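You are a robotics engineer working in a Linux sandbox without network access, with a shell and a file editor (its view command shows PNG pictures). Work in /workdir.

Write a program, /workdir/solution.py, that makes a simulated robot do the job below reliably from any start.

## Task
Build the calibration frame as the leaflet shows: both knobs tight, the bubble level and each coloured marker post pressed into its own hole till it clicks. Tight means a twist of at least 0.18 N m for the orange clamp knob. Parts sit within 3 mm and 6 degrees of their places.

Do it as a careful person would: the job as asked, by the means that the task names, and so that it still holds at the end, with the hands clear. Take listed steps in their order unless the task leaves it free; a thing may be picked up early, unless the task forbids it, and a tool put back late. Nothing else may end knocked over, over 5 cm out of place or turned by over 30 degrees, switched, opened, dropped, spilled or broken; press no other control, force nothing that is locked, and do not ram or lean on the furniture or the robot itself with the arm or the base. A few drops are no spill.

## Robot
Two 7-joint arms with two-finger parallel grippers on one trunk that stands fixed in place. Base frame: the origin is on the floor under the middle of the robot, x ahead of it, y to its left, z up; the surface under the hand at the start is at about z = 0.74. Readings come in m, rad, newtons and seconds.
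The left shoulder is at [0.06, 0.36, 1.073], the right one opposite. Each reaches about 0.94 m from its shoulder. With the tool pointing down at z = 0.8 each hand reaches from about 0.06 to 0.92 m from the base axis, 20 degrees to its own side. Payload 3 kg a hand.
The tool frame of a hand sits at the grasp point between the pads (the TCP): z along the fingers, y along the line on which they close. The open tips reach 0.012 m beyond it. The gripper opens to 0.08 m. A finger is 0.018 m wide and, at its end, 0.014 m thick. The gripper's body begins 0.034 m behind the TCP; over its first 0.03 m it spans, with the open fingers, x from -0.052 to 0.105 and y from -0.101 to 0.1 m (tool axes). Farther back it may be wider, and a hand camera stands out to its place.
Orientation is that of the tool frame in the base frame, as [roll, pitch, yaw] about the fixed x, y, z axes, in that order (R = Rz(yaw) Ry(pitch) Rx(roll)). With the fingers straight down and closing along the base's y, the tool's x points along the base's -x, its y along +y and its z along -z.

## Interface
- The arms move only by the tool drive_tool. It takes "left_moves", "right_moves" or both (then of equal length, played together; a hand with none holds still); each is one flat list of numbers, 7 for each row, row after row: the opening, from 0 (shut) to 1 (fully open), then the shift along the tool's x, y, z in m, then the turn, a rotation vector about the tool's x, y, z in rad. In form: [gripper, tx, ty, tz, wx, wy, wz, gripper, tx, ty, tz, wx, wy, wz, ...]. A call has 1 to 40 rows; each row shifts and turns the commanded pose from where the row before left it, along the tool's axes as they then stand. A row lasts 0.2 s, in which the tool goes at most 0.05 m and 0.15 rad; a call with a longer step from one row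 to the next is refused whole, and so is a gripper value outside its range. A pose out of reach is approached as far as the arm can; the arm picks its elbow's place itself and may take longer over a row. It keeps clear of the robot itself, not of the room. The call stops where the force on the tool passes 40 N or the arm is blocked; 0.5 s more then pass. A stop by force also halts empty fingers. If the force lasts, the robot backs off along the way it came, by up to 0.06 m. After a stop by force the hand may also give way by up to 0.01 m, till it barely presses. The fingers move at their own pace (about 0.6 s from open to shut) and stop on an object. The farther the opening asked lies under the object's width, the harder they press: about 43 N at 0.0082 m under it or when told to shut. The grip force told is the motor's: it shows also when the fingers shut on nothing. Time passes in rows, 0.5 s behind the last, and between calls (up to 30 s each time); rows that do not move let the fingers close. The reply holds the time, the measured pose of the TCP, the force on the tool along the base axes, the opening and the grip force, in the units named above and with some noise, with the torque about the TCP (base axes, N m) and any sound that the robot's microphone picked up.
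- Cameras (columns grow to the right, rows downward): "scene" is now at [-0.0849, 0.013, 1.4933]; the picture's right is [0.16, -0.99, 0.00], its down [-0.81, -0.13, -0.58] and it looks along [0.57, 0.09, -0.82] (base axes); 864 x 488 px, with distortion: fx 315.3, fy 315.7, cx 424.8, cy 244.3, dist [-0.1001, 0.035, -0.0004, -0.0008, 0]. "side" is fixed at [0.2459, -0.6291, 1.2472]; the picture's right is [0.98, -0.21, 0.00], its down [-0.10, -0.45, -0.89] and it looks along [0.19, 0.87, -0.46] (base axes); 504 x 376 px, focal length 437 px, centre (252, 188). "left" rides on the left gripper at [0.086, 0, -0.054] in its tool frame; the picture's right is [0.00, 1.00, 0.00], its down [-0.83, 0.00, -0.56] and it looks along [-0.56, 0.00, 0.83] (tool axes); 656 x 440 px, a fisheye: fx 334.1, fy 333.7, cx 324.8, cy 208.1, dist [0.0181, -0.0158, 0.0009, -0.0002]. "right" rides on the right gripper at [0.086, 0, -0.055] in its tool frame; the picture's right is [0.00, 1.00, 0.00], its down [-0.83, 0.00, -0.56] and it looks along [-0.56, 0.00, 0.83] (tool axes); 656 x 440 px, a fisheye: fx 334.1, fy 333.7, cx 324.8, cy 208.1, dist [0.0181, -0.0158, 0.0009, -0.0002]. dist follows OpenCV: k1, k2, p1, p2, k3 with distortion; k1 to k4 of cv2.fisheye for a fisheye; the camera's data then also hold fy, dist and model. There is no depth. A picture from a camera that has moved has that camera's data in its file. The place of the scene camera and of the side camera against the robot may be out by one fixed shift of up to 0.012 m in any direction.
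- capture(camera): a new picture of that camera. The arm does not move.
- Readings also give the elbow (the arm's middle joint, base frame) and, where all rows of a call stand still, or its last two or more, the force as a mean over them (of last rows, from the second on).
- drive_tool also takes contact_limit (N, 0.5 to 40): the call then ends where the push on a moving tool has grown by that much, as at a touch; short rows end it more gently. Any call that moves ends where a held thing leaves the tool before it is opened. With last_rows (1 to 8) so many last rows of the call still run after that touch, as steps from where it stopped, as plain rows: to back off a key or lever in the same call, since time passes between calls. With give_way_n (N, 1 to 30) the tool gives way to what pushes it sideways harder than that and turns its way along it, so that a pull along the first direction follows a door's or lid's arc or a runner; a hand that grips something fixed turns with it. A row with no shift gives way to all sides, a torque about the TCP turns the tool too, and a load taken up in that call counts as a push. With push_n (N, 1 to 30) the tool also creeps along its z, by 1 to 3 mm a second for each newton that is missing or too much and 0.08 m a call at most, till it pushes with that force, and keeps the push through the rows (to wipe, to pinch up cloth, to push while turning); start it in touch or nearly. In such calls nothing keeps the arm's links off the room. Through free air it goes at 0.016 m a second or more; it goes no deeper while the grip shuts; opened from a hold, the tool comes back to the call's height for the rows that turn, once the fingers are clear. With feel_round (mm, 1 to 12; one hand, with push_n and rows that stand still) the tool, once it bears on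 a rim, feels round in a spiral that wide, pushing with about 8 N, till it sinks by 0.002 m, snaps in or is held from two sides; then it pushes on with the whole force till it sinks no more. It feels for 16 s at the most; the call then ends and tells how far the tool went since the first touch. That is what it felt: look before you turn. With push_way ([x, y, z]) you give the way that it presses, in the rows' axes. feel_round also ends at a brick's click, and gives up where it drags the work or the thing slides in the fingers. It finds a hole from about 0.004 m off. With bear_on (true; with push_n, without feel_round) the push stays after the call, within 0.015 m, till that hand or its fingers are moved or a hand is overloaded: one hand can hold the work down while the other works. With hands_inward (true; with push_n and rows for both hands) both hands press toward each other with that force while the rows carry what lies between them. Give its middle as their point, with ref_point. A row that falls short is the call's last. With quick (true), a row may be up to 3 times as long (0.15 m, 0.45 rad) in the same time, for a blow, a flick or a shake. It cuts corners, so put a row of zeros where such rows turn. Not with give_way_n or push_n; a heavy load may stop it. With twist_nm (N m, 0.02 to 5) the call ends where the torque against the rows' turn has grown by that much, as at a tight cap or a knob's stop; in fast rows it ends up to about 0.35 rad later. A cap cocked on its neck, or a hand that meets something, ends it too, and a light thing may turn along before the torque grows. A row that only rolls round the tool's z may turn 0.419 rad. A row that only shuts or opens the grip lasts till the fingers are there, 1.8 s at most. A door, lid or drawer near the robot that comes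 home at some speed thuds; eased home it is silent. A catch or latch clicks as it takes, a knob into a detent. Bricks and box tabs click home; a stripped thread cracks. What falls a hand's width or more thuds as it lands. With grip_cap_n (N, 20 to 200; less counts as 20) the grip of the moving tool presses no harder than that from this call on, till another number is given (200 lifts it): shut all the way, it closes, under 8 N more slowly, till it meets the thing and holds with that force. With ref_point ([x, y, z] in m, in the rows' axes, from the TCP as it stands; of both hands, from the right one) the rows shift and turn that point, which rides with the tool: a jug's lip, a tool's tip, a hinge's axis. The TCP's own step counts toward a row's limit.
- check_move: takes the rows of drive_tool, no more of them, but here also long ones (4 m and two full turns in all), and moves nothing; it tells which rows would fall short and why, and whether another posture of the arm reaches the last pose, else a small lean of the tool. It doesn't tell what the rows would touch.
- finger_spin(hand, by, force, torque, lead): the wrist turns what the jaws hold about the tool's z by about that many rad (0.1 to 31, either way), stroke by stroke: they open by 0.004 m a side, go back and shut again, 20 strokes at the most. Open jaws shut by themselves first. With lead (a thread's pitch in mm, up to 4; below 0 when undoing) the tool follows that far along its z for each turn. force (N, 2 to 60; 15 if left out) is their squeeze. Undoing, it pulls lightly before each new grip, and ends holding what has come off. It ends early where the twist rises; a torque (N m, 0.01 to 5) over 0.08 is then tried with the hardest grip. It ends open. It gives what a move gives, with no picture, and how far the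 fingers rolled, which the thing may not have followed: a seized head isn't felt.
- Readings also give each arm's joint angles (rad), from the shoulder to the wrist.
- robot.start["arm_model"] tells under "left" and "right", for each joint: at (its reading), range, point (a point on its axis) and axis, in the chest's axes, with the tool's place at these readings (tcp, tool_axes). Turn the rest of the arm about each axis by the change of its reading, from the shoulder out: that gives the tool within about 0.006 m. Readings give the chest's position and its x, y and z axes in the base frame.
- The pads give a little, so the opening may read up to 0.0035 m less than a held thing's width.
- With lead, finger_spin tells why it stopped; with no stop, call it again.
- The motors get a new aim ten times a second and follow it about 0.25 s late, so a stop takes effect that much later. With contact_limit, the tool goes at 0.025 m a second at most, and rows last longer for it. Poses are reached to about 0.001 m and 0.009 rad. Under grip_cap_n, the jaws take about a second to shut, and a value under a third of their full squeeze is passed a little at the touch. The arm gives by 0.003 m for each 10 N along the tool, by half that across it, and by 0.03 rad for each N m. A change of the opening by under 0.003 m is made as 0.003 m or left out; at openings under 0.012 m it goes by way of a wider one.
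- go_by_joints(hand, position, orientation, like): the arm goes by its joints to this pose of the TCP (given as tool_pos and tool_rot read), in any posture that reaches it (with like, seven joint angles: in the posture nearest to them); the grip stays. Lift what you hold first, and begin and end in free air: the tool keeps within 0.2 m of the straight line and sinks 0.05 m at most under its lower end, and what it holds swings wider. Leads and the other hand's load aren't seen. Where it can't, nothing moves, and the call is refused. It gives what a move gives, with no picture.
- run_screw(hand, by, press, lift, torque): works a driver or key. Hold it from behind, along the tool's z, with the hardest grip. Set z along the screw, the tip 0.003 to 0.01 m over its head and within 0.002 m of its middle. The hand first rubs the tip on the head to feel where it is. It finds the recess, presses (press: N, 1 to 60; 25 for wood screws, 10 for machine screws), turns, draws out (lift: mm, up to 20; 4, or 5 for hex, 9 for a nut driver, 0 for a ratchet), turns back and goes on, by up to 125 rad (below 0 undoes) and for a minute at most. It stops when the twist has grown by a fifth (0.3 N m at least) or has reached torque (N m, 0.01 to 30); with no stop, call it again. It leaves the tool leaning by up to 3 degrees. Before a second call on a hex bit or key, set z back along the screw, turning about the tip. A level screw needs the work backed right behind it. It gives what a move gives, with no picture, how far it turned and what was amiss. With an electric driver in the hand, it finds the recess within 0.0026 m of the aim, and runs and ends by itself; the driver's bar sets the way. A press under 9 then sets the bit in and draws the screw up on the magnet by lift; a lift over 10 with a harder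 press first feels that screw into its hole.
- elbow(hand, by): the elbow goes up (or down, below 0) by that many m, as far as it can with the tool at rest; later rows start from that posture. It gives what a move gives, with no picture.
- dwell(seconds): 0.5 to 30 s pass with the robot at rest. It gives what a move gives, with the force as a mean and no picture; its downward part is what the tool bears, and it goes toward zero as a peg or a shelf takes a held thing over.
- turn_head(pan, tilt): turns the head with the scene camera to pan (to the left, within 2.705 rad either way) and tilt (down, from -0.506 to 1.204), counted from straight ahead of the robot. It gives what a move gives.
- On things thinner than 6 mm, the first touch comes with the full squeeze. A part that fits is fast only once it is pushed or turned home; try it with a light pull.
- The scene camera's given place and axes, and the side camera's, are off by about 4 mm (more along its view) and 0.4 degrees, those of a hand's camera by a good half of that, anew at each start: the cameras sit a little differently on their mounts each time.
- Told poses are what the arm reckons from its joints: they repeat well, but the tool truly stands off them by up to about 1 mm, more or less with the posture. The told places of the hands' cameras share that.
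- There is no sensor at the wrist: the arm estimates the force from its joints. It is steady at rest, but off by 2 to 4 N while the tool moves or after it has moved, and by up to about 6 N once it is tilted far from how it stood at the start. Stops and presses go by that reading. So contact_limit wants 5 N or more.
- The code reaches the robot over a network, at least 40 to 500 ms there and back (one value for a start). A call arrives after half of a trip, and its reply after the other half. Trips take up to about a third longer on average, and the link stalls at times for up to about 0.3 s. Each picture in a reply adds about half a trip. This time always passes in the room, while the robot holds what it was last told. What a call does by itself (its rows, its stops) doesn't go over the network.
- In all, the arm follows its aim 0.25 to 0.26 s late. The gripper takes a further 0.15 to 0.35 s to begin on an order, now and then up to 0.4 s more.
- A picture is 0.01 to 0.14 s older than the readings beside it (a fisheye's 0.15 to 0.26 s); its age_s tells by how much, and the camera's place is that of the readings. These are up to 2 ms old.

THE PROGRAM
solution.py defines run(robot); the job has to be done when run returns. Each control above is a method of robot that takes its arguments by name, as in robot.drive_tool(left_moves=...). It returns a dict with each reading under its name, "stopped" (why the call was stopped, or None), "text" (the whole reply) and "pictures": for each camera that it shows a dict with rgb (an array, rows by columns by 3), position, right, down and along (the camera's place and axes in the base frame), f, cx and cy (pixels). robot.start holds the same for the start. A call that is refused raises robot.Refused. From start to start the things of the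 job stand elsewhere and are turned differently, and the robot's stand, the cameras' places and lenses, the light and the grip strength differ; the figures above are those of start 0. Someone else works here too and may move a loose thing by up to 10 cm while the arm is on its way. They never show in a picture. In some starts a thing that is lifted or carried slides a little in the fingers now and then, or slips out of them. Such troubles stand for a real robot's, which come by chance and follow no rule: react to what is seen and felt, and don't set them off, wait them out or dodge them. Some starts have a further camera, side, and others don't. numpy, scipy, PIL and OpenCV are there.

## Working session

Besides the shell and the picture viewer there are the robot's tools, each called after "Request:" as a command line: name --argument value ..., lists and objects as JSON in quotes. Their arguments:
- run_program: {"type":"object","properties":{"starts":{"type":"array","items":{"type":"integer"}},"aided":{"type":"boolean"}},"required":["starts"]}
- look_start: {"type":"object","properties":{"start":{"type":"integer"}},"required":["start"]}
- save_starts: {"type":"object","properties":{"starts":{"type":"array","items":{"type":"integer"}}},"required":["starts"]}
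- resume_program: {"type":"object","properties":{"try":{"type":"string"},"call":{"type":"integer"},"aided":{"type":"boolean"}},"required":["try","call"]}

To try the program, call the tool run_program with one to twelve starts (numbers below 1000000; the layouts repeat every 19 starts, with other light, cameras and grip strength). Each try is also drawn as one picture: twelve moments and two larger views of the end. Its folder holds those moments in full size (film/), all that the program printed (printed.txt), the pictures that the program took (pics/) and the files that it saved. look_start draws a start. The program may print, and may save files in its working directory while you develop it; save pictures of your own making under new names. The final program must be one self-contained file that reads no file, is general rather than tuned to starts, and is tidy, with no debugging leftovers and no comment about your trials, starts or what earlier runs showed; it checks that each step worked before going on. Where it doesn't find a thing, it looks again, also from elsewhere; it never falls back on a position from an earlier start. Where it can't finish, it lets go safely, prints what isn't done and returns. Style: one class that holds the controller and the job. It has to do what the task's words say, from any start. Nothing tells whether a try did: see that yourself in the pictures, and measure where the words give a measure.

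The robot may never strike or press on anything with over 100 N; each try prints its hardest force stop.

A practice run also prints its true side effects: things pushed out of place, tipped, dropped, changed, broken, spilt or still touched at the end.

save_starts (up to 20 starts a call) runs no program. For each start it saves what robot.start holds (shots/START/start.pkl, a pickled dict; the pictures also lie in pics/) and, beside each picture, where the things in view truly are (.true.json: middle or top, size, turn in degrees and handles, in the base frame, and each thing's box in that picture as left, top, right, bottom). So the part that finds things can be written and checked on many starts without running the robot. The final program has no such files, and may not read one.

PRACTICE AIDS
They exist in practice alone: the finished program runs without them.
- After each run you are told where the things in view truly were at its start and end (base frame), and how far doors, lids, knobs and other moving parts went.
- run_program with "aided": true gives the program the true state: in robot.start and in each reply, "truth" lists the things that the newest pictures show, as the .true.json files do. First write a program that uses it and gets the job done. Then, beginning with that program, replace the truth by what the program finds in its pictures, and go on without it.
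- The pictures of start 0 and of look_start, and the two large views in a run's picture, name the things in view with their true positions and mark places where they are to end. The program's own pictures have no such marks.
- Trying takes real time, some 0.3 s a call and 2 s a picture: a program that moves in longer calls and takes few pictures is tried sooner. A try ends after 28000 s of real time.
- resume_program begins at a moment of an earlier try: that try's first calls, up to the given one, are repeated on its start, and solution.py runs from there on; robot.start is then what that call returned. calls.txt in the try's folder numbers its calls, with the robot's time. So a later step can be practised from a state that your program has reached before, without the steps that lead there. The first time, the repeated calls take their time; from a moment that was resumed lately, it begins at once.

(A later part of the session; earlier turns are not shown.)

Request:
run_program --starts '[130,124,123,121,108,111,122,104]' --aided true

```text
start 130: the program ran to its end; ended at 771 s after 361 calls; force stops 0; side effects: none; picture: runs/048_start130/film.png
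truly, at the start (base frame, m): steel corner piece middle [0.552, 0.224, 0.758], turned 107.0 degrees; long frame arm middle [0.638, 0.335, 0.753], turned 179.0 degrees; short frame arm middle [0.708, 0.146, 0.753], turned -127.0 degrees; orange clamp knob middle [0.436, 0.183, 0.746], turned -27.0 degrees; orange clamp knob middle [0.436, 0.086, 0.746], turned 119.0 degrees; bubble level middle [0.542, 0.0, 0.75], turned -62.0 degrees; yellow marker post middle [0.511, -0.091, 0.748], turned -180.0 degrees; red marker post middle [0.547, -0.18, 0.791], turned 180.0 degrees; green marker post middle [0.634, -0.063, 0.748], turned -101.0 degrees; blue marker post middle [0.643, -0.18, 0.797], turned 180.0 degrees; white marker post middle [0.691, -0.18, 0.785], turned 180.0 degrees; calibration frame leaflet middle [0.897, 0.021, 0.873], turned -92.0 degrees; white spacer middle [0.495, -0.475, 0.753], turned -90.0 degrees
truly, at the end (base frame, m): steel corner piece middle [0.587, 0.136, 0.759], turned -120.0 degrees; long frame arm middle [0.508, 0.062, 0.753], turned -120.0 degrees; short frame arm middle [0.662, 0.129, 0.753], turned -30.0 degrees; orange clamp knob middle [0.636, 0.143, 0.772], turned -20.0 degrees; orange clamp knob middle [0.541, 0.118, 0.772], turned 71.0 degrees; bubble level middle [0.542, 0.0, 0.75], turned -62.0 degrees; yellow marker post middle [0.511, -0.091, 0.748], turned -180.0 degrees; red marker post middle [0.547, -0.18, 0.791], turned 180.0 degrees; green marker post middle [0.634, -0.063, 0.748], turned -101.0 degrees; blue marker post middle [0.643, -0.18, 0.797], turned 180.0 degrees; white marker post middle [0.691, -0.18, 0.785], turned 180.0 degrees; white spacer middle [0.495, -0.53, 0.753], turned -90.0 degrees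; white spacer middle [0.495, -0.475, 0.753], turned -90.0 degrees
'pre 2.0/2.0 | cor 0.1/2.0 | tight 0.0/1.8 | pre -0.0/1.6 | cor -0.0/0.3 | tight -0.0/0.6 | survey -0.1/0.7'
calls 361 pics 47 sim 770 real 1506 cpu 94 asides 0

start 124: the program ran to its end; ended at 925 s after 367 calls; force stops 0; side effects: none; picture: runs/048_start124/film.png
truly, at the start (base frame, m): steel corner piece middle [0.592, -0.007, 0.758], turned -172.0 degrees; long frame arm middle [0.687, 0.249, 0.753], turned 73.0 degrees; short frame arm middle [0.487, 0.176, 0.753], turned -157.0 degrees; orange clamp knob middle [0.67, -0.175, 0.746], turned -10.0 degrees; orange clamp knob middle [0.491, -0.059, 0.746], turned 173.0 degrees; bubble level middle [0.723, -0.092, 0.75], turned -44.0 degrees; yellow marker post middle [0.743, -0.261, 0.748], turned 107.0 degrees; red marker post middle [0.547, -0.33, 0.791], turned 180.0 degrees; green marker post middle [0.492, -0.174, 0.748], turned 172.0 degrees; blue marker post middle [0.643, -0.33, 0.797], turned -180.0 degrees; white marker post middle [0.691, -0.33, 0.785], turned -180.0 degrees; white spacer middle [0.495, -0.68, 0.753], turned -90.0 degrees; white spacer middle [0.495, -0.625, 0.753], turned -90.0 degrees; battery pack middle [0.585, -0.65, 0.751], turned -90.0 degrees; gear motor middle [0.585, -0.773, 0.752], turned 90.0 degrees; calibration frame leaflet middle [0.911, -0.056, 0.873], turned -96.0 degrees
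truly, at the end (base frame, m): steel corner piece middle [0.635, -0.03, 0.759], turned 116.0 degrees; long frame arm middle [0.616, 0.076, 0.753], turned 117.0 degrees; short frame arm middle [0.587, -0.087, 0.753], turned -154.0 degrees; orange clamp knob middle [0.646, 0.018, 0.772], turned -65.0 degrees; orange clamp knob middle [0.614, -0.074, 0.772], turned 150.0 degrees; bubble level middle [0.723, -0.092, 0.75], turned -44.0 degrees; yellow marker post middle [0.743, -0.261, 0.748], turned 107.0 degrees; red marker post middle [0.547, -0.33, 0.791], turned 180.0 degrees; green marker post middle [0.492, -0.174, 0.748], turned 172.0 degrees; blue marker post middle [0.643, -0.33, 0.797], turned -180.0 degrees; white marker post middle [0.691, -0.33, 0.785], turned -180.0 degrees; white spacer middle [0.495, -0.625, 0.753], turned -90.0 degrees; white spacer middle [0.495, -0.68, 0.753], turned -90.0 degrees
'pre 2.1/1.4 | cor -0.0/1.4 | tight 0.3/1.0 | pre -0.2/-0.1 | cor -0.2/-0.0 | tight -0.1/-0.1 | survey 0.4/0.1'
calls 367 pics 47 sim 925 real 1705 cpu 93 asides 0

start 123: the program ran to its end; ended at 895 s after 380 calls; force stops 0; side effects: none; picture: runs/048_start123/film.png
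truly, at the start (base frame, m): steel corner piece middle [0.703, 0.021, 0.758], turned -94.0 degrees; long frame arm middle [0.799, 0.194, 0.753], turned -148.0 degrees; short frame arm middle [0.672, 0.383, 0.753], turned 116.0 degrees; orange clamp knob middle [0.537, 0.007, 0.746], turned -105.0 degrees; orange clamp knob middle [0.826, -0.04, 0.746], turned 118.0 degrees; bubble level middle [0.804, -0.222, 0.75], turned -65.0 degrees; yellow marker post middle [0.812, -0.111, 0.748], turned 41.0 degrees; red marker post middle [0.647, -0.28, 0.791], turned 180.0 degrees; green marker post middle [0.668, -0.342, 0.748], turned 96.0 degrees; blue marker post middle [0.743, -0.28, 0.797], turned -180.0 degrees; white marker post middle [0.791, -0.28, 0.785], turned -180.0 degrees; white spacer middle [0.595, -0.575, 0.753], turned -90.0 degrees; battery pack middle [0.685, -0.6, 0.751], turned -90.0 degrees; white spacer middle [0.595, -0.63, 0.753], turned -90.0 degrees; motor board middle [0.775, -0.6, 0.749], turned -90.0 degrees; calibration frame leaflet middle [0.982, -0.14, 0.873], turned -91.0 degrees
truly, at the end (base frame, m): steel corner piece middle [0.635, 0.011, 0.759], turned 119.0 degrees; long frame arm middle [0.611, 0.117, 0.753], turned 119.0 degrees; short frame arm middle [0.59, -0.049, 0.753], turned -151.0 degrees; orange clamp knob middle [0.643, 0.06, 0.772], turned -153.0 degrees; orange clamp knob middle [0.616, -0.034, 0.772], turned 140.0 degrees; bubble level middle [0.804, -0.222, 0.75], turned -65.0 degrees; yellow marker post middle [0.812, -0.111, 0.748], turned 41.0 degrees; red marker post middle [0.647, -0.28, 0.791], turned 180.0 degrees; green marker post middle [0.668, -0.342, 0.748], turned 96.0 degrees; blue marker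 post middle [0.743, -0.28, 0.797], turned -180.0 degrees; white marker post middle [0.791, -0.28, 0.785], turned -180.0 degrees
'pre -0.4/0.0 | cor 0.0/0.1 | tight -0.0/-0.3 | pre -0.4/-0.8 | cor -0.5/-0.2 | tight -0.6/-0.0 | survey -0.1/0.1'
calls 380 pics 49 sim 895 real 1655 cpu 107 asides 1

start 121: the program ran to its end; ended at 826 s after 353 calls; force stops 0; side effects: none; picture: runs/048_start121/film.png
truly, at the start (base frame, m): steel corner piece middle [0.605, 0.124, 0.758], turned 84.0 degrees; long frame arm middle [0.574, 0.416, 0.753], turned -150.0 degrees; short frame arm middle [0.628, 0.257, 0.753], turned 4.0 degrees; orange clamp knob middle [0.5, 0.16, 0.746], turned 52.0 degrees; orange clamp knob middle [0.647, -0.046, 0.746], turned 85.0 degrees; bubble level middle [0.437, -0.258, 0.75], turned -63.0 degrees; yellow marker post middle [0.488, 0.077, 0.748], turned -16.0 degrees; red marker post middle [0.547, -0.18, 0.791], turned 180.0 degrees; green marker post middle [0.556, -0.018, 0.748], turned 32.0 degrees; blue marker post middle [0.643, -0.18, 0.797], turned -180.0 degrees; white marker post middle [0.691, -0.18, 0.785], turned -180.0 degrees; white spacer middle [0.495, -0.475, 0.753], turned -90.0 degrees; battery pack middle [0.585, -0.5, 0.751], turned -90.0 degrees; calibration frame leaflet middle [0.892, 0.189, 0.873], turned -80.0 degrees; motor board middle [0.675, -0.5, 0.749], turned -90.0 degrees; white spacer middle [0.495, -0.53, 0.753], turned -90.0 degrees
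truly, at the end (base frame, m): steel corner piece middle [0.633, 0.141, 0.759], turned -61.0 degrees; long frame arm middle [0.657, 0.035, 0.753], turned -61.0 degrees; short frame arm middle [0.679, 0.201, 0.753], turned 29.0 degrees; orange clamp knob middle [0.652, 0.186, 0.772], turned 49.0 degrees; orange clamp knob middle [0.625, 0.093, 0.772], turned 78.0 degrees; bubble level middle [0.437, -0.258, 0.75], turned -63.0 degrees; yellow marker post middle [0.488, 0.077, 0.748], turned -16.0 degrees; red marker post middle [0.547, -0.18, 0.791], turned 180.0 degrees; green marker post middle [0.556, -0.018, 0.748], turned 32.0 degrees; blue marker post middle [0.643, -0.18, 0.797], turned -180.0 degrees; white marker post middle [0.691, -0.18, 0.785], turned -180.0 degrees; white spacer middle [0.495, -0.53, 0.753], turned -90.0 degrees; white spacer middle [0.495, -0.475, 0.753], turned -90.0 degrees
'pre 0.7/-0.1 | cor 0.0/-0.0 | tight -0.2/-0.1 | pre -0.2/-0.1 | cor -0.2/0.1 | tight -0.2/-0.1 | survey -0.2/0.1'
calls 353 pics 47 sim 826 real 1538 cpu 93 asides 0

start 108: the program ran to its end; ended at 933 s after 408 calls; force stops 0; side effects: none; picture: runs/048_start108/film.png
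truly, at the start (base frame, m): steel corner piece middle [0.596, 0.149, 0.758], turned -162.0 degrees; long frame arm middle [0.69, 0.429, 0.753], turned 173.0 degrees; short frame arm middle [0.603, 0.348, 0.753], turned 176.0 degrees; orange clamp knob middle [0.556, 0.035, 0.746], turned 131.0 degrees; orange clamp knob middle [0.63, -0.04, 0.746], turned -28.0 degrees; bubble level middle [0.673, 0.019, 0.75], turned -30.0 degrees; yellow marker post middle [0.831, -0.182, 0.748], turned 55.0 degrees; red marker post middle [0.597, -0.18, 0.791], turned 180.0 degrees; green marker post middle [0.644, -0.243, 0.748], turned -167.0 degrees; blue marker post middle [0.693, -0.18, 0.797], turned 180.0 degrees; white marker post middle [0.741, -0.18, 0.785], turned 180.0 degrees; calibration frame leaflet middle [0.842, 0.09, 0.873], turned -98.0 degrees; white spacer middle [0.545, -0.475, 0.753], turned -90.0 degrees
truly, at the end (base frame, m): steel corner piece middle [0.544, 0.216, 0.759], turned -61.0 degrees; long frame arm middle [0.568, 0.11, 0.753], turned -61.0 degrees; short frame arm middle [0.588, 0.277, 0.753], turned 30.0 degrees; orange clamp knob middle [0.562, 0.262, 0.772], turned -142.0 degrees; orange clamp knob middle [0.536, 0.168, 0.772], turned -85.0 degrees; bubble level middle [0.673, 0.019, 0.75], turned -30.0 degrees; yellow marker post middle [0.831, -0.182, 0.748], turned 55.0 degrees; red marker post middle [0.597, -0.18, 0.791], turned 180.0 degrees; green marker post middle [0.644, -0.243, 0.748], turned -167.0 degrees; blue marker post middle [0.693, -0.18, 0.797], turned 180.0 degrees; white marker post middle [0.741, -0.18, 0.785], turned 180.0 degrees; white spacer middle [0.545, -0.53, 0.753], turned -90.0 degrees; white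 spacer middle [0.545, -0.475, 0.753], turned -90.0 degrees
Setback: the corner slipped out of the fingers.
'pre 1.6/1.6 | cor 0.1/1.7 | tight 0.0/1.5 | pre -0.1/1.2 | cor -0.1/0.4 | tight -0.1/0.4 | survey -0.2/0.3'
calls 408 pics 58 sim 933 real 1670 cpu 120 asides 0

start 111: the program ran to its end; ended at 822 s after 348 calls; force stops 1, the hardest at 40 N; side effects: none; picture: runs/048_start111/film.png
truly, at the start (base frame, m): steel corner piece middle [0.552, 0.224, 0.758], turned 107.0 degrees; long frame arm middle [0.638, 0.335, 0.753], turned 179.0 degrees; short frame arm middle [0.708, 0.146, 0.753], turned -127.0 degrees; orange clamp knob middle [0.436, 0.183, 0.746], turned -27.0 degrees; orange clamp knob middle [0.436, 0.086, 0.746], turned 119.0 degrees; bubble level middle [0.542, 0.0, 0.75], turned -62.0 degrees; yellow marker post middle [0.511, -0.091, 0.748], turned -180.0 degrees; red marker post middle [0.547, -0.18, 0.791], turned 180.0 degrees; green marker post middle [0.634, -0.063, 0.748], turned -101.0 degrees; blue marker post middle [0.643, -0.18, 0.797], turned 180.0 degrees; white marker post middle [0.691, -0.18, 0.785], turned 180.0 degrees; calibration frame leaflet middle [0.897, 0.021, 0.873], turned -92.0 degrees
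truly, at the end (base frame, m): steel corner piece middle [0.581, 0.12, 0.759], turned -120.0 degrees; long frame arm middle [0.503, 0.046, 0.753], turned -120.0 degrees; short frame arm middle [0.656, 0.112, 0.753], turned -30.0 degrees; orange clamp knob middle [0.63, 0.127, 0.772], turned -30.0 degrees; orange clamp knob middle [0.536, 0.103, 0.772], turned 49.0 degrees; bubble level middle [0.542, 0.0, 0.75], turned -62.0 degrees; yellow marker post middle [0.511, -0.091, 0.748], turned -180.0 degrees; red marker post middle [0.547, -0.18, 0.791], turned 180.0 degrees; green marker post middle [0.634, -0.063, 0.748], turned -101.0 degrees; blue marker post middle [0.643, -0.18, 0.797], turned 180.0 degrees; white marker post middle [0.691, -0.18, 0.785], turned 180.0 degrees; white spacer middle [0.495, -0.53, 0.753], turned -90.0 degrees; white spacer middle [0.495, -0.475, 0.753], turned -90.0 degrees
'pre 2.0/1.7 | cor 0.1/1.6 | tight 0.2/1.8 | pre 0.3/2.0 | cor 0.4/0.3 | tight 0.4/0.8 | survey 0.5/0.7'
calls 348 pics 47 sim 822 real 1585 cpu 93 asides 0

start 122: the program ran to its end; ended at 787 s after 356 calls; force stops 0; side effects: none; picture: runs/048_start122/film.png
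truly, at the start (base frame, m): steel corner piece middle [0.594, 0.12, 0.758], turned 74.0 degrees; long frame arm middle [0.68, 0.448, 0.753], turned 105.0 degrees; short frame arm middle [0.495, 0.305, 0.753], turned 32.0 degrees; orange clamp knob middle [0.532, -0.047, 0.746], turned -165.0 degrees; orange clamp knob middle [0.47, 0.154, 0.746], turned 30.0 degrees; bubble level middle [0.679, -0.018, 0.75], turned -30.0 degrees; yellow marker post middle [0.479, 0.081, 0.748], turned 124.0 degrees; red marker post middle [0.547, -0.18, 0.791], turned 180.0 degrees; green marker post middle [0.633, -0.081, 0.748], turned 174.0 degrees; blue marker post middle [0.643, -0.18, 0.797], turned 180.0 degrees; white marker post middle [0.691, -0.18, 0.785], turned 180.0 degrees; calibration frame leaflet middle [0.846, 0.145, 0.873], turned -88.0 degrees; motor board middle [0.675, -0.5, 0.749], turned -90.0 degrees; battery pack middle [0.585, -0.5, 0.751], turned -90.0 degrees; white spacer middle [0.495, -0.475, 0.753], turned -90.0 degrees
truly, at the end (base frame, m): steel corner piece middle [0.568, 0.206, 0.759], turned -75.0 degrees; long frame arm middle [0.564, 0.097, 0.753], turned -76.0 degrees; short frame arm middle [0.627, 0.253, 0.753], turned 15.0 degrees; orange clamp knob middle [0.549, 0.161, 0.772], turned -177.0 degrees; orange clamp knob middle [0.598, 0.246, 0.772], turned 71.0 degrees; bubble level middle [0.679, -0.018, 0.75], turned -30.0 degrees; yellow marker post middle [0.479, 0.081, 0.748], turned 124.0 degrees; red marker post middle [0.547, -0.18, 0.791], turned 180.0 degrees; green marker post middle [0.633, -0.081, 0.748], turned 174.0 degrees; blue marker post middle [0.643, -0.18, 0.797], turned 180.0 degrees; white marker post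 middle [0.691, -0.18, 0.785], turned 180.0 degrees; white spacer middle [0.495, -0.53, 0.753], turned -90.0 degrees; white spacer middle [0.495, -0.475, 0.753], turned -90.0 degrees
'pre 1.6/0.6 | cor 0.1/0.6 | tight -0.4/0.0 | pre -0.4/0.2 | cor -0.4/0.1 | tight -0.4/0.1 | survey -0.4/0.3'
calls 356 pics 47 sim 787 real 1538 cpu 95 asides 0

start 104: the program ran to its end; ended at 834 s after 378 calls; force stops 1, the hardest at 40 N; side effects: none; picture: runs/048_start104/film.png
truly, at the start (base frame, m): steel corner piece middle [0.703, 0.021, 0.758], turned -94.0 degrees; long frame arm middle [0.799, 0.193, 0.753], turned -148.0 degrees; short frame arm middle [0.672, 0.383, 0.753], turned 116.0 degrees; orange clamp knob middle [0.537, 0.007, 0.746], turned -105.0 degrees; orange clamp knob middle [0.826, -0.041, 0.746], turned 118.0 degrees; bubble level middle [0.804, -0.222, 0.75], turned -65.0 degrees; yellow marker post middle [0.812, -0.111, 0.748], turned 41.0 degrees; red marker post middle [0.647, -0.28, 0.791], turned 180.0 degrees; green marker post middle [0.668, -0.343, 0.748], turned 96.0 degrees; blue marker post middle [0.743, -0.28, 0.797], turned 180.0 degrees; white marker post middle [0.791, -0.28, 0.785], turned 180.0 degrees; white spacer middle [0.595, -0.575, 0.753], turned -90.0 degrees
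truly, at the end (base frame, m): steel corner piece middle [0.636, 0.013, 0.759], turned 118.0 degrees; long frame arm middle [0.614, 0.119, 0.753], turned 118.0 degrees; short frame arm middle [0.59, -0.047, 0.753], turned -152.0 degrees; orange clamp knob middle [0.645, 0.061, 0.772], turned -155.0 degrees; orange clamp knob middle [0.617, -0.033, 0.772], turned 140.0 degrees; bubble level middle [0.804, -0.222, 0.75], turned -65.0 degrees; yellow marker post middle [0.812, -0.111, 0.748], turned 41.0 degrees; red marker post middle [0.647, -0.28, 0.791], turned 180.0 degrees; green marker post middle [0.668, -0.343, 0.748], turned 96.0 degrees; blue marker post middle [0.743, -0.28, 0.797], turned 180.0 degrees; white marker post middle [0.791, -0.28, 0.785], turned 180.0 degrees
'pre -0.9/-0.6 | cor -0.2/-0.6 | tight -0.3/-0.3 | pre -0.4/-0.9 | cor -0.6/-0.3 | tight -0.6/-0.3 | survey -0.1/0.3'
calls 378 pics 49 sim 834 real 1558 cpu 90 asides 1
```

```bash
cd /workdir; awk 'length>120 {print FILENAME": "FNR}' dev/[abcd]_*.py; cat dev/build.sh; wc -l dev/[abcd]_*.py; cat dev/trailer.py
```

```text
#!/bin/bash
cd /workdir
cat dev/a_model.py dev/b_vision.py dev/c_plan.py dev/d_robot.py > solution.py
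if [ "$1" != final ]; then cat dev/trailer.py >> solution.py; [ -n "$1" ] && cat "$1" >> solution.py; fi
python -c "import solution" && wc -l solution.py
  403 dev/a_model.py
  521 dev/b_vision.py
  359 dev/c_plan.py
  635 dev/d_robot.py
 1918 total


# ======== development trailer
import sys as _sys, pickle as _pk, time as _tm, traceback as _tb
_L = []
_STOP = globals().get("_STOP", {})
def _say(*a):
    _L.append(" ".join(str(x) for x in a))
def _f(v):
    if isinstance(v, np.ndarray):
        if v.shape == (4, 4): return "<%s y%.0f t%.0f>" % (np.round(v[:3, 3] * 1000, 1).tolist(), np.degrees(yaw_of(v)), np.degrees(np.arccos(min(1, abs(v[2, 2])))))
        return str(np.round(v, 4).tolist())
    if isinstance(v, (float, np.floating)): return "%.4f" % v
    if isinstance(v, Plan): return "plan(%.1f %s %s w%s)" % (v.cost, v.picker, v.placer, v.grip.width)
    if isinstance(v, (str, int, bool, type(None), np.bool_)): return str(v)
    return "."
_depth = [0]; _calls = [0]; _pics = []; _events = []
def _wrap(name, enter):
    old = getattr(FrameBuilder, name)
    def new(self, *a, **k):
        head = " " * _depth[0] + name + "(" + ",".join(_f(x) for x in a) + ")"
        if enter: _say("%d %.0fs" % (_calls[0], self.reading["time"]), head)
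        _depth[0] += 1
        try: r = old(self, *a, **k)
        finally: _depth[0] -= 1
        if not enter:
            h = a[0] if a and isinstance(a[0], str) and a[0] in HANDS else None
            x = "" if not h else " z=%.1f F=%s o=%.1f g=%s" % (1000 * (self.height(h) - TABLE), self.reading[h + "_ft_force"], 1000 * self.reading[h + "_opening"], self.reading[h + "_finger_force"])
            if name == "resists":
                if _L[-1].startswith("  tw"): _L[-1] += " %d" % r
                else: _say("  tw %d" % r)
            else: _say("%d" % _calls[0], head, "->", _f(r), x)
        return r
    setattr(FrameBuilder, name, new)
for _n in "survey take hand_over put_down set_aside drag lay_anywhere fit_held press_from_above confirm tighten square free_hands give_up".split(): _wrap(_n, True)
for _n in "lower press measure_load resists close_on".split(): _wrap(_n, False)
_fit = fit; _quiet = [False]
_fh = find_held
def find_held(views, name, tool, expected, play):
    r = _fh(views, name, tool, expected, play); d = inverse(tool) @ r[1] @ inverse(expected) @ tool
    _say("      held p%d" % views[0].number, name, "%.2f" % r[0], np.round((carry(d, PAD) - PAD) * 1000, 1).tolist(), np.round(np.degrees(turn_of(d)), 1).tolist())
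    _events.append(([v.number for v in views], {name: expected}, {}, (), dict(centre=carry(tool, PAD), tool=tool, play=play), (r[0], {name: r[1]})))
    return r
_hf = held_fit
def held_fit(views, name, start, slack, centre):
    r = _hf(views, name, start, slack, centre)
    if _sys._getframe(1).f_code.co_name == "sink_by_sight":
        tool = views[0].tool; tr = [x for x in _truth[0] or [] if name.split()[0] in x["name"] and "post" in x["name"]]
        _say("      pin p%d" % views[0].number, name, "%.2f" % r[0], np.round((inverse(tool) @ r[1] - inverse(tool) @ start)[:3, 3] * 1000, 1).tolist(), "at", np.round((inverse(tool) @ r[1])[:3, 3] * 1000, 1).tolist(), "tilt %.1f" % np.degrees(np.arccos(r[1][2, 2])), tr and tr[0]["tilt"])
        _events.append(([v.number for v in views], {name: start}, {}, (), dict(centre=centre, tool=tool), (r[0], {name: r[1]})))
    return r
def fit(views, parts, others, *a, **k):
    r = _fit(views, parts, others, *a, **k)
    if len(views) <= 2:
        n = list(parts)[0]; d = (carry(r[1][n], middle_of(n)) - carry(parts[n], middle_of(n))) * 1000
        _say("      fit p%d" % views[0].number, "+".join(x[:6] for x in parts), "%.2f" % r[0], np.round(d, 1).tolist(), np.round(np.degrees(turn_of(r[1][n] @ inverse(parts[n]))), 1).tolist())
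        _events.append(([v.number for v in views], parts, dict(others), a, k, r))
    return r
_mv = make_view
def make_view(picture, fix, blockers, table=None):
    v = _mv(picture, fix, blockers, table); v.number = len(_pics)
    _pics.append((picture, fix, [(t, [tuple(x) for x in s]) for t, s in blockers], table, _truth[0]))
    return v
_truth = [None]; _states = []
SETBACKS = 10
class _Robot:
    def __init__(s, r): s.r = r; s.start = r.start; s.Refused = r.Refused
    def __getattr__(s, name):
        def call(**k):
            _calls[0] += 1
            r = getattr(s.r, name)(**k)
            if r.get("truth"): _truth[0] = r["truth"]
            if name != "capture": _states.append((_calls[0], name, k, {a: b for a, b in r.items() if a not in ("pictures", "truth")}))
            ex = [l.split("; the commanded")[0] for l in r["text"].split("\n") if not l.startswith(("time", "left", "right", "chest", "head", "stops so")) and "changed by as much" not in l and not ("twist_nm" in k and "stopped" in l and ("twist" in l or "torque" in l))]
            if name != "capture" and ex: _say("   !", _calls[0], ex)
            return r
        return call
_print = print
def print(*a):
    _print(*[str(x)[:110] if str(x).startswith("Not done") else x for x in a]); _say("#####", _calls[0], *a)
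def run(robot):
    b = FrameBuilder(_Robot(robot)); t = _tm.time()
    try:
        globals().get("_main", lambda b: b.run())(b)
    except Exception:
        print(_tb.format_exc()[-900:])
    finally:
        _print("calls", _calls[0], "pics", len(_pics), "sim %.0f real %.0f cpu %.0f" % (b.reading["time"], _tm.time() - t, _tm.process_time()), "asides", sum("set_aside" in l for l in _L))
        open("log.txt", "w").write("\n".join(_L) + "\n")
        _pk.dump(_states, open("states.pkl", "wb"))
        _pk.dump((_pics, _events, b.scene and vars(b.scene), b.fixes, b.table_colours), open("data.pkl", "wb"))
```

```bash
cd /workdir; sed -n 1,520p dev/d_robot.py
```

```text
# ---------------------------------------------------------------- the controller and the job

HOVER = 0.05
STILL = np.zeros(6)
STROKE, FIRST_STROKES = STROKE_SPINS * SPINS[1], 8
LOOSE = WHEEL + 0.008
SETBACKS = 30
VIEWPOINTS = ((0.44, 0.40, 0.28, 0.0), (0.56, 0.25, 0.24, 0.0), (0.58, 0.32, 0.28, -1.5),
              (0.56, 0.05, 0.26, 1.1), (0.42, 0.02, 0.29, 0.0))


def glide(hand, start, goal, stride):
    """Tool poses from start to goal, as straight as the arm's reach allows, turning the way that the wrist can."""
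    swing = posture(hand, goal)[2] - posture(hand, start)[2]
    lean, shift = turn_of(inverse(start) @ flat(0, 0, 0, -swing) @ goal), goal[:3, 3] - start[:3, 3]
    count = int(max(norm(shift) / stride, (abs(swing) + norm(lean)) / 0.12)) + 1
    path = np.array([pose(start[:3, 3] + t * shift, (flat(0, 0, 0, t * swing) @ start @ pose(turn=t * lean))[:3, :3])
                     for t in np.linspace(0, 1, count + 1)])
    stretch, outward = posture(hand, path)[0], unit((path[:, :3, 3] - SHOULDERS[hand]) * (1, 1, 0))
    return moved(path, np.minimum(max(stretch[0], stretch[-1], 0.695) - stretch, 0)[:, None] * outward)


def entry_height(name):
    """How far above its seat a part first meets what it is fitted to."""
    if name in ARMS or name in KNOBS:
        return STUD_TOP - (PLATE if name in ARMS else BAR_TOP)
    return PIN if name in POSTS else SOCKET_TOP - PLATE


class FrameBuilder:
    """Moves the robot and does the job. A setback is raised as a RuntimeError and leads to a fresh look."""

    def __init__(self, robot):
        self.robot, self.reading = robot, robot.start
        self.openings = dict.fromkeys(HANDS, WIDEST)
        self.fixes, self.table_colours = {}, {}
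        self.scene = self.load = None
        self.snapped = False
        self.placed, self.tight = set(), []
        self.surveys = 0

    # ------------------------------------------------------------ moving

    def tool(self, hand):
        axes = Rotation.from_euler("xyz", self.reading[f"{hand}_tool_rot"]).as_matrix()
        return pose(self.reading[f"{hand}_tool_pos"], axes)

    def height(self, hand):
        return self.reading[f"{hand}_tool_pos"][2]

    def holds(self, hand, width):
        return max(width - 0.005, 0.0015) < self.reading[f"{hand}_opening"] < width + 0.0025

    def play(self, hand, rows, **options):
        """Plays rows of opening, shift and turn; tells whether they were stopped."""
        for first in range(0, len(rows), 40):
            moves = np.array(rows[first:first + 40]) / (WIDEST, 1, 1, 1, 1, 1, 1)
            self.reading = self.robot.drive_tool(**{f"{hand}_moves": moves.ravel().tolist()}, **options)
            self.snapped |= any(sound in str(self.reading.get("heard")) for sound in ("snap", "click"))
            load = self.load
            if load and (self.reading[f"{load.hand}_opening"] < max(min(load.grip.width, 0.012) - 0.005, 0.0015)
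                         or load.hand == hand and "left the tool" in str(self.reading["stopped"])):
                self.load = None
                raise RuntimeError(f"the {load.name} slipped out of the fingers")
            if self.reading["stopped"]:
                return True
        return False

    def drive(self, hand, steps, **options):
        return self.play(hand, [(self.openings[hand], *step) for step in steps], **options)

    def jaws(self, hand, opening, **options):
        self.openings[hand] = opening
        self.drive(hand, [STILL], **options)

    def nudge(self, hand, shift, stride=0.04, **options):
        """Shifts the commanded pose along the base's axes."""
        count = int(norm(shift) / stride) + 1
        return self.drive(hand, [(*(shift @ self.tool(hand)[:3, :3] / count), 0, 0, 0)] * count, **options)

    def fail(self, hand, tool, reason):
        """Notes a tool pose that did not work, so that the next plan takes another."""
        if self.scene:
            self.scene.failures.append((hand, tool))
        raise RuntimeError(reason)

    def follow(self, hand, path, **options):
        steps = [(*step[:3, 3], *turn_of(step)) for step in inverse(path[:-1]) @ path[1:]]
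        if self.drive(hand, steps, **options):
            self.fail(hand, path[-1], f"the {hand} hand was stopped on its way")

    def move(self, hand, goal, stride=0.04, **options):
        if gap_between(self.tool(hand), goal) > 0.0005:
            self.follow(hand, glide(hand, self.tool(hand), goal, stride), **options)

    def creep(self, hand, goal):
        """Goes slowly among the things, and gives up at a touch."""
        self.move(hand, goal, 0.02, contact_limit=12)

    def settle(self, hand, goal):
        """Goes to a pose close by and corrects what is left over."""
        for _ in range(3):
            self.creep(hand, goal)
        if gap_between(self.tool(hand), goal) > 0.004:
            self.fail(hand, goal, f"the {hand} hand falls short of its aim")

    def travel(self, hand, goal, opening=None, descend=True):
        """Goes to a pose over everything that lies between. A held part is lifted only where it has to be."""
        start, load, points = self.tool(hand), self.load, hand_cloud(max(self.openings[hand], opening or 0, 0.04))
        loaded = load and load.hand == hand
        if loaded:
            points = np.vstack([points, carry(load.frame, cloud(load.name, 0.01))])
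        path = glide(hand, start, goal, 0.02)
        clear = path[:, 2, 3] + intrusion(relief(self.scene, [load and load.name])[1], path, points) + 0.01
        if loaded and norm(start[2, :3] - goal[2, :3]) < 0.1:
            rows_apart = np.abs(np.arange(len(path)) - np.arange(len(path))[:, None])
            heights = (clear - 0.015 * np.maximum(rows_apart - 2, 0)).max(1)
            path[:, 2, 3] = np.maximum(heights, np.minimum(path[:, 2, 3], start[2, 3]))
        else:
            path = glide(hand, *(moved(end, max(clear.max() - end[2, 3], 0) * EZ) for end in (start, goal)), 0.04)
        self.move(hand, path[0], 0.02)
        self.openings[hand] = opening or self.openings[hand]
        self.follow(hand, path)
        if goal[2, 3] > path[-1, 2, 3]:
            self.move(hand, goal, 0.02)
        if descend:
            self.creep(hand, goal)
        if norm((self.tool(hand) - goal)[:2, 3]) > 0.02:
            self.fail(hand, goal, f"the {hand} hand got stuck on its way")

    def park(self, hand):
        if gap_between(self.tool(hand), PARKED[hand]) > 0.03:
            self.travel(hand, PARKED[hand], WIDEST)
            self.raise_elbow(hand)

    def raise_elbow(self, hand):
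        with suppress(self.robot.Refused):
            self.reading = self.robot.elbow(hand=hand, by=0.15)

    def lower(self, hand, height, stride=0.002, up=EZ):
        """Feels its way down to a height; tells how far above it the tool has come to rest."""
        for _ in range(5):
            before = self.height(hand)
            if before - height < 0.0005:
                break
            self.nudge(hand, (height - before) * up / up[2], stride, contact_limit=6)
            if before - self.height(hand) < 0.001:
                break
        return self.height(hand) - height

    def press(self, hand, most):
        """Presses down step by step until a snap is heard or the force is reached, then eases off."""
        resting, start, total = self.reading[f"{hand}_ft_force"][2], self.height(hand), 0.0
        while not self.snapped and total < 0.016 and self.reading[f"{hand}_ft_force"][2] - resting < most:
            total += 0.0015
            if self.nudge(hand, -0.0015 * EZ):
                return
        self.nudge(hand, (total - (start - self.height(hand))) * EZ, 0.004)

    # ------------------------------------------------------------ looking

    def look(self, hand, table=None):
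        self.reading = self.robot.dwell(seconds=0.5)
        picture = self.robot.capture(camera=hand)["pictures"][hand]
        blockers = [(self.tool(seen), (PALM[:2] if seen == hand else PALM + CAMERA)
                     + finger_solids(self.reading[f"{seen}_opening"])) for seen in HANDS]
        return changed(make_view(picture, self.fixes.get(hand, SAME), blockers, table), tool=self.tool(hand))

    def survey(self):
        """Looks over the whole table with both hands, from other places each time."""
        views, old = {hand: [] for hand in HANDS}, self.scene
        for hand in HANDS:
            self.move(hand, moved(self.tool(hand), max(1.1 - self.height(hand), 0) * EZ))
        for hand in HANDS:
            self.move(hand, PARKED[hand])
        for hand in HANDS:
            for x, y, height, yaw in VIEWPOINTS:
                x, yaw = x + (0, 0.05, -0.05)[self.surveys % 3], yaw + (0, 0.4, -0.4)[self.surveys % 3]
                self.move(hand, flat(x, SIDE[hand] * y, TABLE + height, SIDE[hand] * yaw) @ DOWN)
                views[hand].append(self.look(hand))
            self.move(hand, PARKED[hand])
            self.raise_elbow(hand)
            self.table_colours[hand] = np.median([view.table for view in views[hand]], 0)
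        self.surveys += 1
        scene = take_stock(sum(views.values(), []), self.placed)
        landmarks = {name: frame for name, frame in scene.poses.items() if name not in (*LEAFLETS, *POSTS)}
        if not self.fixes and len(landmarks) > 2:
            self.fixes = {hand: calibrate(views[hand], landmarks) for hand in HANDS}
            scene = take_stock(sum(views.values(), []), self.placed)
        self.scene = changed(scene, failures=old.failures if old else [], site=None)
        self.tight = [knob for knob in self.tight if knob in scene.fitted]
        self.update({})

    def update(self, poses):
        """Takes new poses over; what is fitted keeps to its seat."""
        self.scene.poses.update(poses)
        for name in self.scene.fitted:
            if name not in ARMS:
                self.scene.poses[name] = self.scene.poses[base_of(name)] @ seat_of(name)

    def locate(self, hand, name):
        """Finds a loose part where it is expected or nearby, if need be from higher up."""
        expected, others = self.scene.poses[name], without(self.scene.poses, name)
        near = CELLS[(norm(CELLS - carry(expected, middle_of(name))) < 0.22) & (self.scene.depth.ravel() > 0)]
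        shape = "fallen level" if name == "level" and not is_upright(expected) else name
        for rise in (0, 0.13):
            self.move(hand, moved(self.tool(hand), rise * EZ))
            views = [self.look(hand)]
            score, frame = best_fit(views, shape, [expected], others)
            if score < 0.58:
                elsewhere = best_fit(views, shape, search(masked(views, others), shape, near), others)
                score, frame = elsewhere if elsewhere[0] > score + 0.1 else (score, frame)
            if score > (EXPECTED if gap_between(frame, expected) < 0.004 else FOUND):
                return self.update({name: frame})
        raise RuntimeError(f"the {name} is not where it was")

    def track(self, view, names):
        """Refines where these parts of the frame are, moving them as one."""
        parts = {name: self.scene.poses[name] for name in names}
        best = (0, None)
        for shift in (0 * EZ, *0.006 * spokes(6)):
            if best[0] < 0.6:
                start = {name: moved(frame, shift) for name, frame in parts.items()}
                score, poses = fit([view], start, self.scene.poses, trust=0.3)
                best = max(best, (score - 15 * norm(shift), poses), key=lambda entry: entry[0])
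        if best[0] < 0.37:
            raise RuntimeError("the frame is not where it was")
        self.update(best[1])

    def measure_load(self, views, play=None):
        """Finds the held part in the fingers; tells how far it has moved there, or None if it doesn't show."""
        load, tool = self.load, self.tool(self.load.hand)
        score, frame = find_held(views, load.name, tool, tool @ load.frame, play_of(load.name, tool, play))
        if score < 0.18:
            return None
        self.update({load.name: frame})
        load.frame, before = inverse(tool) @ frame, load.frame
        return gap_between(load.frame, before)

    # ------------------------------------------------------------ taking and putting down

    def close_on(self, hand, tool, grip):
        """Comes down to a grip's tool pose along the pads' faces and shuts the jaws."""
        up = unit(EZ - tool[2, 1] * tool[:3, 1])
        self.settle(hand, moved(tool, HOVER * up))
        if self.lower(hand, tool[2, 3], 0.005, up) > 0.002:
            self.fail(hand, tool, f"the {hand} fingers met something on their way down")
        self.creep(hand, moved(tool, (self.height(hand) - tool[2, 3]) * EZ))
        self.jaws(hand, 0)
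        if not self.holds(hand, grip.width):
            self.fail(hand, tool, f"the {hand} jaws did not shut on the part as planned")

    def take(self, name, plan):
        """Picks a part up for the hand that will place it. False if it has been moved and needs a new plan."""
        if not self.load:
            hand, expected = plan.picker, self.scene.poses[name] @ plan.pick
            self.park(OTHER[hand])
            self.travel(hand, moved(expected, HOVER * EZ), plan.grip.opening)
            self.locate(hand, name)
            tool = self.scene.poses[name] @ plan.pick
            if gap_between(tool, expected) > 0.006:
                return False
            self.close_on(hand, tool, plan.grip)
            self.load = SimpleNamespace(name=name, hand=hand, grip=plan.grip, frame=inverse(plan.pick))
            self.nudge(hand, 0.015 * EZ, 0.005)
        if plan.placer != self.load.hand:
            self.hand_over()
        self.load.frame = self.load.frame @ flat(0, 0, 0, yaw_of(inverse(plan.place @ self.load.frame)))
        return True

    def present(self, taker, hold, opening):
        """Holds the part out to the other hand until it shows as planned; gives that hand's tool pose on it."""
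        load, giver = self.load, self.load.hand
        for _ in range(3):
            meeting = plan_meeting(self.scene, load.name, {giver: inverse(load.frame), taker: hold})
            self.travel(giver, meeting @ inverse(load.frame))
            self.travel(taker, meeting @ hold @ pose(-0.12 * EZ), opening)
            self.settle(taker, meeting @ hold @ pose(-HOVER * EZ))
            views = [self.look(hand, self.table_colours[hand]) for hand in HANDS]
            change = self.measure_load(views, (0.001, 0.002, 0.12))
            if change is None:
                break
            if change < 0.014:
                return self.tool(giver) @ load.frame @ hold
            self.move(taker, self.tool(taker) @ pose(-0.09 * EZ), 0.02)
            self.park(taker)
        raise RuntimeError(f"the {load.name} is not held as it should be")

    def hand_over(self):
        """Passes a post or a fallen arm to the other hand, which takes it from another side."""
        load, giver = self.load, self.load.hand
        taker, grip = OTHER[giver], grips_of(load.name, not load.grip.upright)[0]
        hold = grip.tools[len(grip.tools) // 2]
        if load.grip.upright:
            load.frame = inverse(load.grip.tools[len(SPINS) // 2])
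        try:
            tool = self.present(taker, hold, grip.opening)
            self.settle(taker, tool @ pose(-HOVER * EZ))
            self.settle(taker, tool)
            self.jaws(taker, 0)
            if not self.holds(taker, grip.width):
                self.fail(taker, tool, f"the {taker} hand missed the {load.name}")
            self.load = SimpleNamespace(name=load.name, hand=taker, grip=grip, frame=inverse(hold))
            self.jaws(giver, load.grip.opening)
        finally:
            free = OTHER[self.load.hand] if self.load else taker
            if gap_between(self.tool(free), PARKED[free]) > 0.03:
                self.jaws(free, max(self.openings[free], grip.opening))
                self.move(free, self.tool(free) @ pose(-0.12 * EZ), 0.02)
        self.park(giver)

    def let_go(self, hand, opening):
        self.load = None
        self.jaws(hand, opening)
        self.nudge(hand, HOVER * EZ, 0.015)

    def put_down(self, spot, plan):
        """Sets the held part down on the table and looks where it has come to lie; a tilted level tips over."""
        load, tool = self.load, spot @ plan.place
        sag = max(TABLE - carry(tool @ load.frame, cloud(load.name))[:, 2].min(), 0)
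        self.travel(load.hand, moved(tool, (sag + 0.018) * EZ))
        self.settle(load.hand, moved(tool, (sag + 0.018) * EZ))
        if self.lower(load.hand, tool[2, 3] - 0.0003) > sag + 0.012:
            self.fail(load.hand, tool, f"something lies where the {load.name} was to go")
        self.update({load.name: spot})
        self.let_go(load.hand, load.grip.opening)
        if load.name == "level" and lean_of(spot) > 0.1:
            return self.survey()
        return self.locate(load.hand, load.name)

    def picks(self, name):
        load = self.load
        return [(0, load.hand, load.grip, None)] if load else list(picks_of(self.scene, name))

    def set_aside(self, name):
        """Lays a part on a free place, righting it if it has fallen. If it can't be taken, it is drawn out first."""
        if name == "level" and not self.load and not is_upright(self.scene.poses[name]):
            plan, spot = plan_righting(self.scene)
        else:
            plan, spot = plan_aside(self.scene, name, self.picks(name), SHAPES[name].rests[0])
        if np.isfinite(plan.cost):
            return self.take(name, plan) and self.put_down(spot, plan)
        if self.load:
            raise RuntimeError(f"there is no room to lay the {name} down")
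        return self.drag(name)

    def lay_anywhere(self):
        """The last resort for a held part: lowers it onto a free place, the way it is held, and lets go."""
        load = self.load
        rest = min([SAME, *SHAPES[load.name].rests], key=lambda rest: (rest @ inverse(load.frame))[2, 2])
        plan, spot = plan_aside(self.scene, load.name, self.picks(load.name), rest)
        if np.isfinite(plan.cost):
            self.park(OTHER[load.hand])
            self.travel(load.hand, moved(spot @ plan.place, HOVER * EZ))
        self.lower(load.hand, TABLE + 0.013, 0.005)
        self.let_go(load.hand, load.grip.opening)

    def drag(self, name):
        cost, hand, tool, shift = plan_drag(self.scene, name)
        if np.isinf(cost):
            raise RuntimeError(f"neither hand can move the {name}")
        expected = self.scene.poses[name]
        self.park(OTHER[hand])
        self.travel(hand, moved(tool, HOVER * EZ), WHEEL + PLAY)
        self.locate(hand, name)
        if norm(carry(self.scene.poses[name] - expected, middle_of(name))) < 0.004:
            self.jaws(hand, 0)
            self.lower(hand, tool[2, 3] - 0.004, 0.005)
            self.nudge(hand, shift, 0.004, push_n=6)
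            self.let_go(hand, 0)
            self.jaws(hand, WHEEL + PLAY)
            self.update({name: moved(expected, shift)})
            self.locate(hand, name)

    def hindrance(self, name):
        """The loose part to lay elsewhere when this one can't be fitted: a neighbour that is to blame, or itself."""
        for part in PARTS:
            if part not in (name, *self.scene.fitted):
                if np.isfinite(plan_fit(changed(self.scene, poses=without(self.scene.poses, part)), name).cost):
                    return part
        return name

    # ------------------------------------------------------------ fitting

    def seat(self, name):
        return self.scene.poses[base_of(name)] @ seat_of(name)

    def aim(self, name, rise=0.0):
        """The tool pose that puts the held part so far above its seat."""
        return moved(self.seat(name) @ inverse(self.load.frame), rise * EZ)

    def bases(self, name):
        return [base_of(name)] if name in POSTS else ["corner"] + [arm for arm in ARMS if arm in self.scene.fitted]

    def sink_by_feel(self, name, hand):
        """Lowers an arm, a knob or the level, feeling round wherever it bears on a rim."""
        floor, slack = (0.004, 0.0035) if name in KNOBS else (0.0, 0.004)
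        self.settle(hand, self.aim(name, entry_height(name) + 0.004))
        for _ in range(4):
            if self.lower(hand, self.aim(name, floor - 0.001)[2, 3]) < slack + 0.001:
                return
            self.drive(hand, [STILL] * 10, push_n=12 if name in ARMS else 8, feel_round=5 if name in ARMS else 4,
                       push_way=(-self.tool(hand)[2, :3]).tolist())
        self.fail(hand, self.aim(name), f"the {name} does not go down onto its seat")

    def sink_by_sight(self, name, hand, view):
        """Brings a post's pin into its hole along the line of sight, on which the picture can't tell its distance."""
        load, eye = self.load, carry(inverse(view.tool), view.eye[:3, 3])
        for attempt in range(10):
            sight = self.aim(name)[:3, :3] @ unit(load.frame[:3, 3] - eye)
            self.settle(hand, moved(self.aim(name, PIN), -0.008 * sight))
            view = self.look(hand)
            expected, pad = view.tool @ load.frame, carry(view.tool, PAD)
            score, frame = held_fit([view], name, expected, play_of(name, view.tool), pad)
            if score > 0.12:
                load.frame = inverse(view.tool) @ frame
                self.update({name: frame})
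            self.track(view, self.bases(name))
            offset = 0.0004 * np.sqrt(attempt) * spokes(13)[5 * attempt % 13]
            self.settle(hand, moved(self.aim(name, PIN), offset - 0.007 * sight))
            self.nudge(hand, 0.009 * sight, 0.001, contact_limit=6)
            above = self.lower(hand, self.aim(name)[2, 3])
            if above < 0.0045 or self.snapped:
                return
            load.frame = moved(load.frame, (PIN - above) / sight[2] * sight @ self.tool(hand)[:3, :3])
            self.nudge(hand, 0.005 * EZ)
        self.fail(hand, self.aim(name), f"the {name} does not find its hole")

    def fit_held(self, name):
        """Fits the held part, lets go of it and checks it by sight."""
        hand, grip, entry = self.load.hand, self.load.grip, entry_height(name)
        if name in ARMS:
            outside = unit(self.seat(name)[:3, 0] - self.scene.poses["corner"][:3, :2].sum(1))
            self.travel(hand, moved(self.aim(name, entry + 0.03), 0.045 * outside), descend=False)
        else:
            self.travel(hand, self.aim(name, entry + 0.018))
        view = self.look(hand)
        if (self.measure_load([view]) or 0) > 0.02 and name not in POSTS:
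            return self.set_aside(name)
        self.track(view, self.bases(name))
        self.creep(hand, moved(self.aim(name), (self.height(hand) - self.aim(name)[2, 3]) * EZ))
        self.snapped = False
        if name in POSTS:
            self.sink_by_sight(name, hand, view)
        else:
            self.sink_by_feel(name, hand)
        self.update({name: self.seat(name)})
        self.scene.fitted.append(name)
        self.placed.add(name)
        self.load = None
        if name in KNOBS:
            self.nudge(hand, -0.0005 * EZ)
            self.strokes(hand, FIRST_STROKES)
        elif name not in ARMS:
            self.press(hand, 24)
        self.let_go(hand, grip.opening)
        if (name in POSTS or name == "level") and not self.snapped:
            self.press_from_above(name, hand)
        self.confirm(name, hand)

    def press_from_above(self, name, hand):
        """Presses a part that has not clicked yet with the shut fingertips."""
        top = carry(self.seat(name), cloud(name)[:, 2].max() * EZ)
        tool = moved(self.tool(hand), top - carry(self.tool(hand), 0.012 * EZ))
        self.jaws(hand, 0)
        self.settle(hand, moved(tool, 0.008 * EZ))
        self.lower(hand, tool[2, 3])
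        self.press(hand, 30)
        self.nudge(hand, 0.03 * EZ, 0.015)
        self.jaws(hand, 0.05)

    def confirm(self, name, hand):
        view = self.look(hand)
        self.track(view, self.bases(name))
        score, frame = seated_fit([view], name, self.seat(name), self.scene.poses)
        if score < EXPECTED:
            raise RuntimeError(f"the {name} does not show on its seat")
        self.update({name: frame})

    # ------------------------------------------------------------ the knobs

    def strokes(self, hand, count, lean=0.0):
        """Grips a knob, leans on it by so much, turns it, lets go and turns back, so many times."""
        step, push = np.array([0, 0, PITCH / (2 * np.pi), 0, 0, 1]) * STROKE / 3, np.array([0, 0, lean, 0, 0, 0])
        forth = [(0, *STILL), (0, *push)] + [(0, *step)] * 3
        back = [(0, *-push), (LOOSE, *STILL)] + [(LOOSE, *-step)] * 3
        start = self.tool(hand)
        stopped = self.play(hand, (forth + back) * (count - 1) + forth + back[:1], grip_cap_n=34)
        if not (stopped or self.holds(hand, WHEEL)):
            raise RuntimeError("the jaws lost the knob")
        self.jaws(hand, LOOSE, grip_cap_n=200)
        if stopped or self.play(hand, back[2:]):
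            self.move(hand, start)

    def resists(self, hand, tool):
        """Turns a knob slowly by one stroke; tells whether it stood against that with more than the tight twist."""
        self.jaws(hand, 0)
        stopped = self.drive(hand, [(0, 0, 0, 0, 0, STROKE / 8)] * 8, twist_nm=1.25 * TIGHT)
        self.jaws(hand, LOOSE)
        self.move(hand, tool)
        self.settle(hand, tool)
        return stopped

    def square(self, arm, turner):
        """Takes out an arm's skew in the play of its holes. The holder turns the long arm and what is clamped to it."""
        holder, height, poses = OTHER[turner], self.height(turner), self.scene.poses
        self.nudge(turner, HOVER * EZ, 0.015)
        view = self.look(turner)
        self.track(view, self.bases("level"))
        for name in ("corner", *ARMS):
            self.update(align([view], {name: poses[name]}, poses, reaches=(5, 3, 2, 2))[1])
        skew = np.clip(yaw_of(inverse(self.seat(arm)) @ poses[arm]), -0.035, 0.035)
        turn, held = (-skew, [arm]) if arm == "long arm" else (skew, ["long arm", "corner"])
        motion = displaced(SAME, carry(poses[arm], (DOWEL + STUD) / 2 * EX), np.r_[0 * EZ, turn * EZ])
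        self.move(holder, motion @ self.tool(holder))
        self.update({name: motion @ poses[name] for name in held})
        self.lower(turner, height, 0.005)
```

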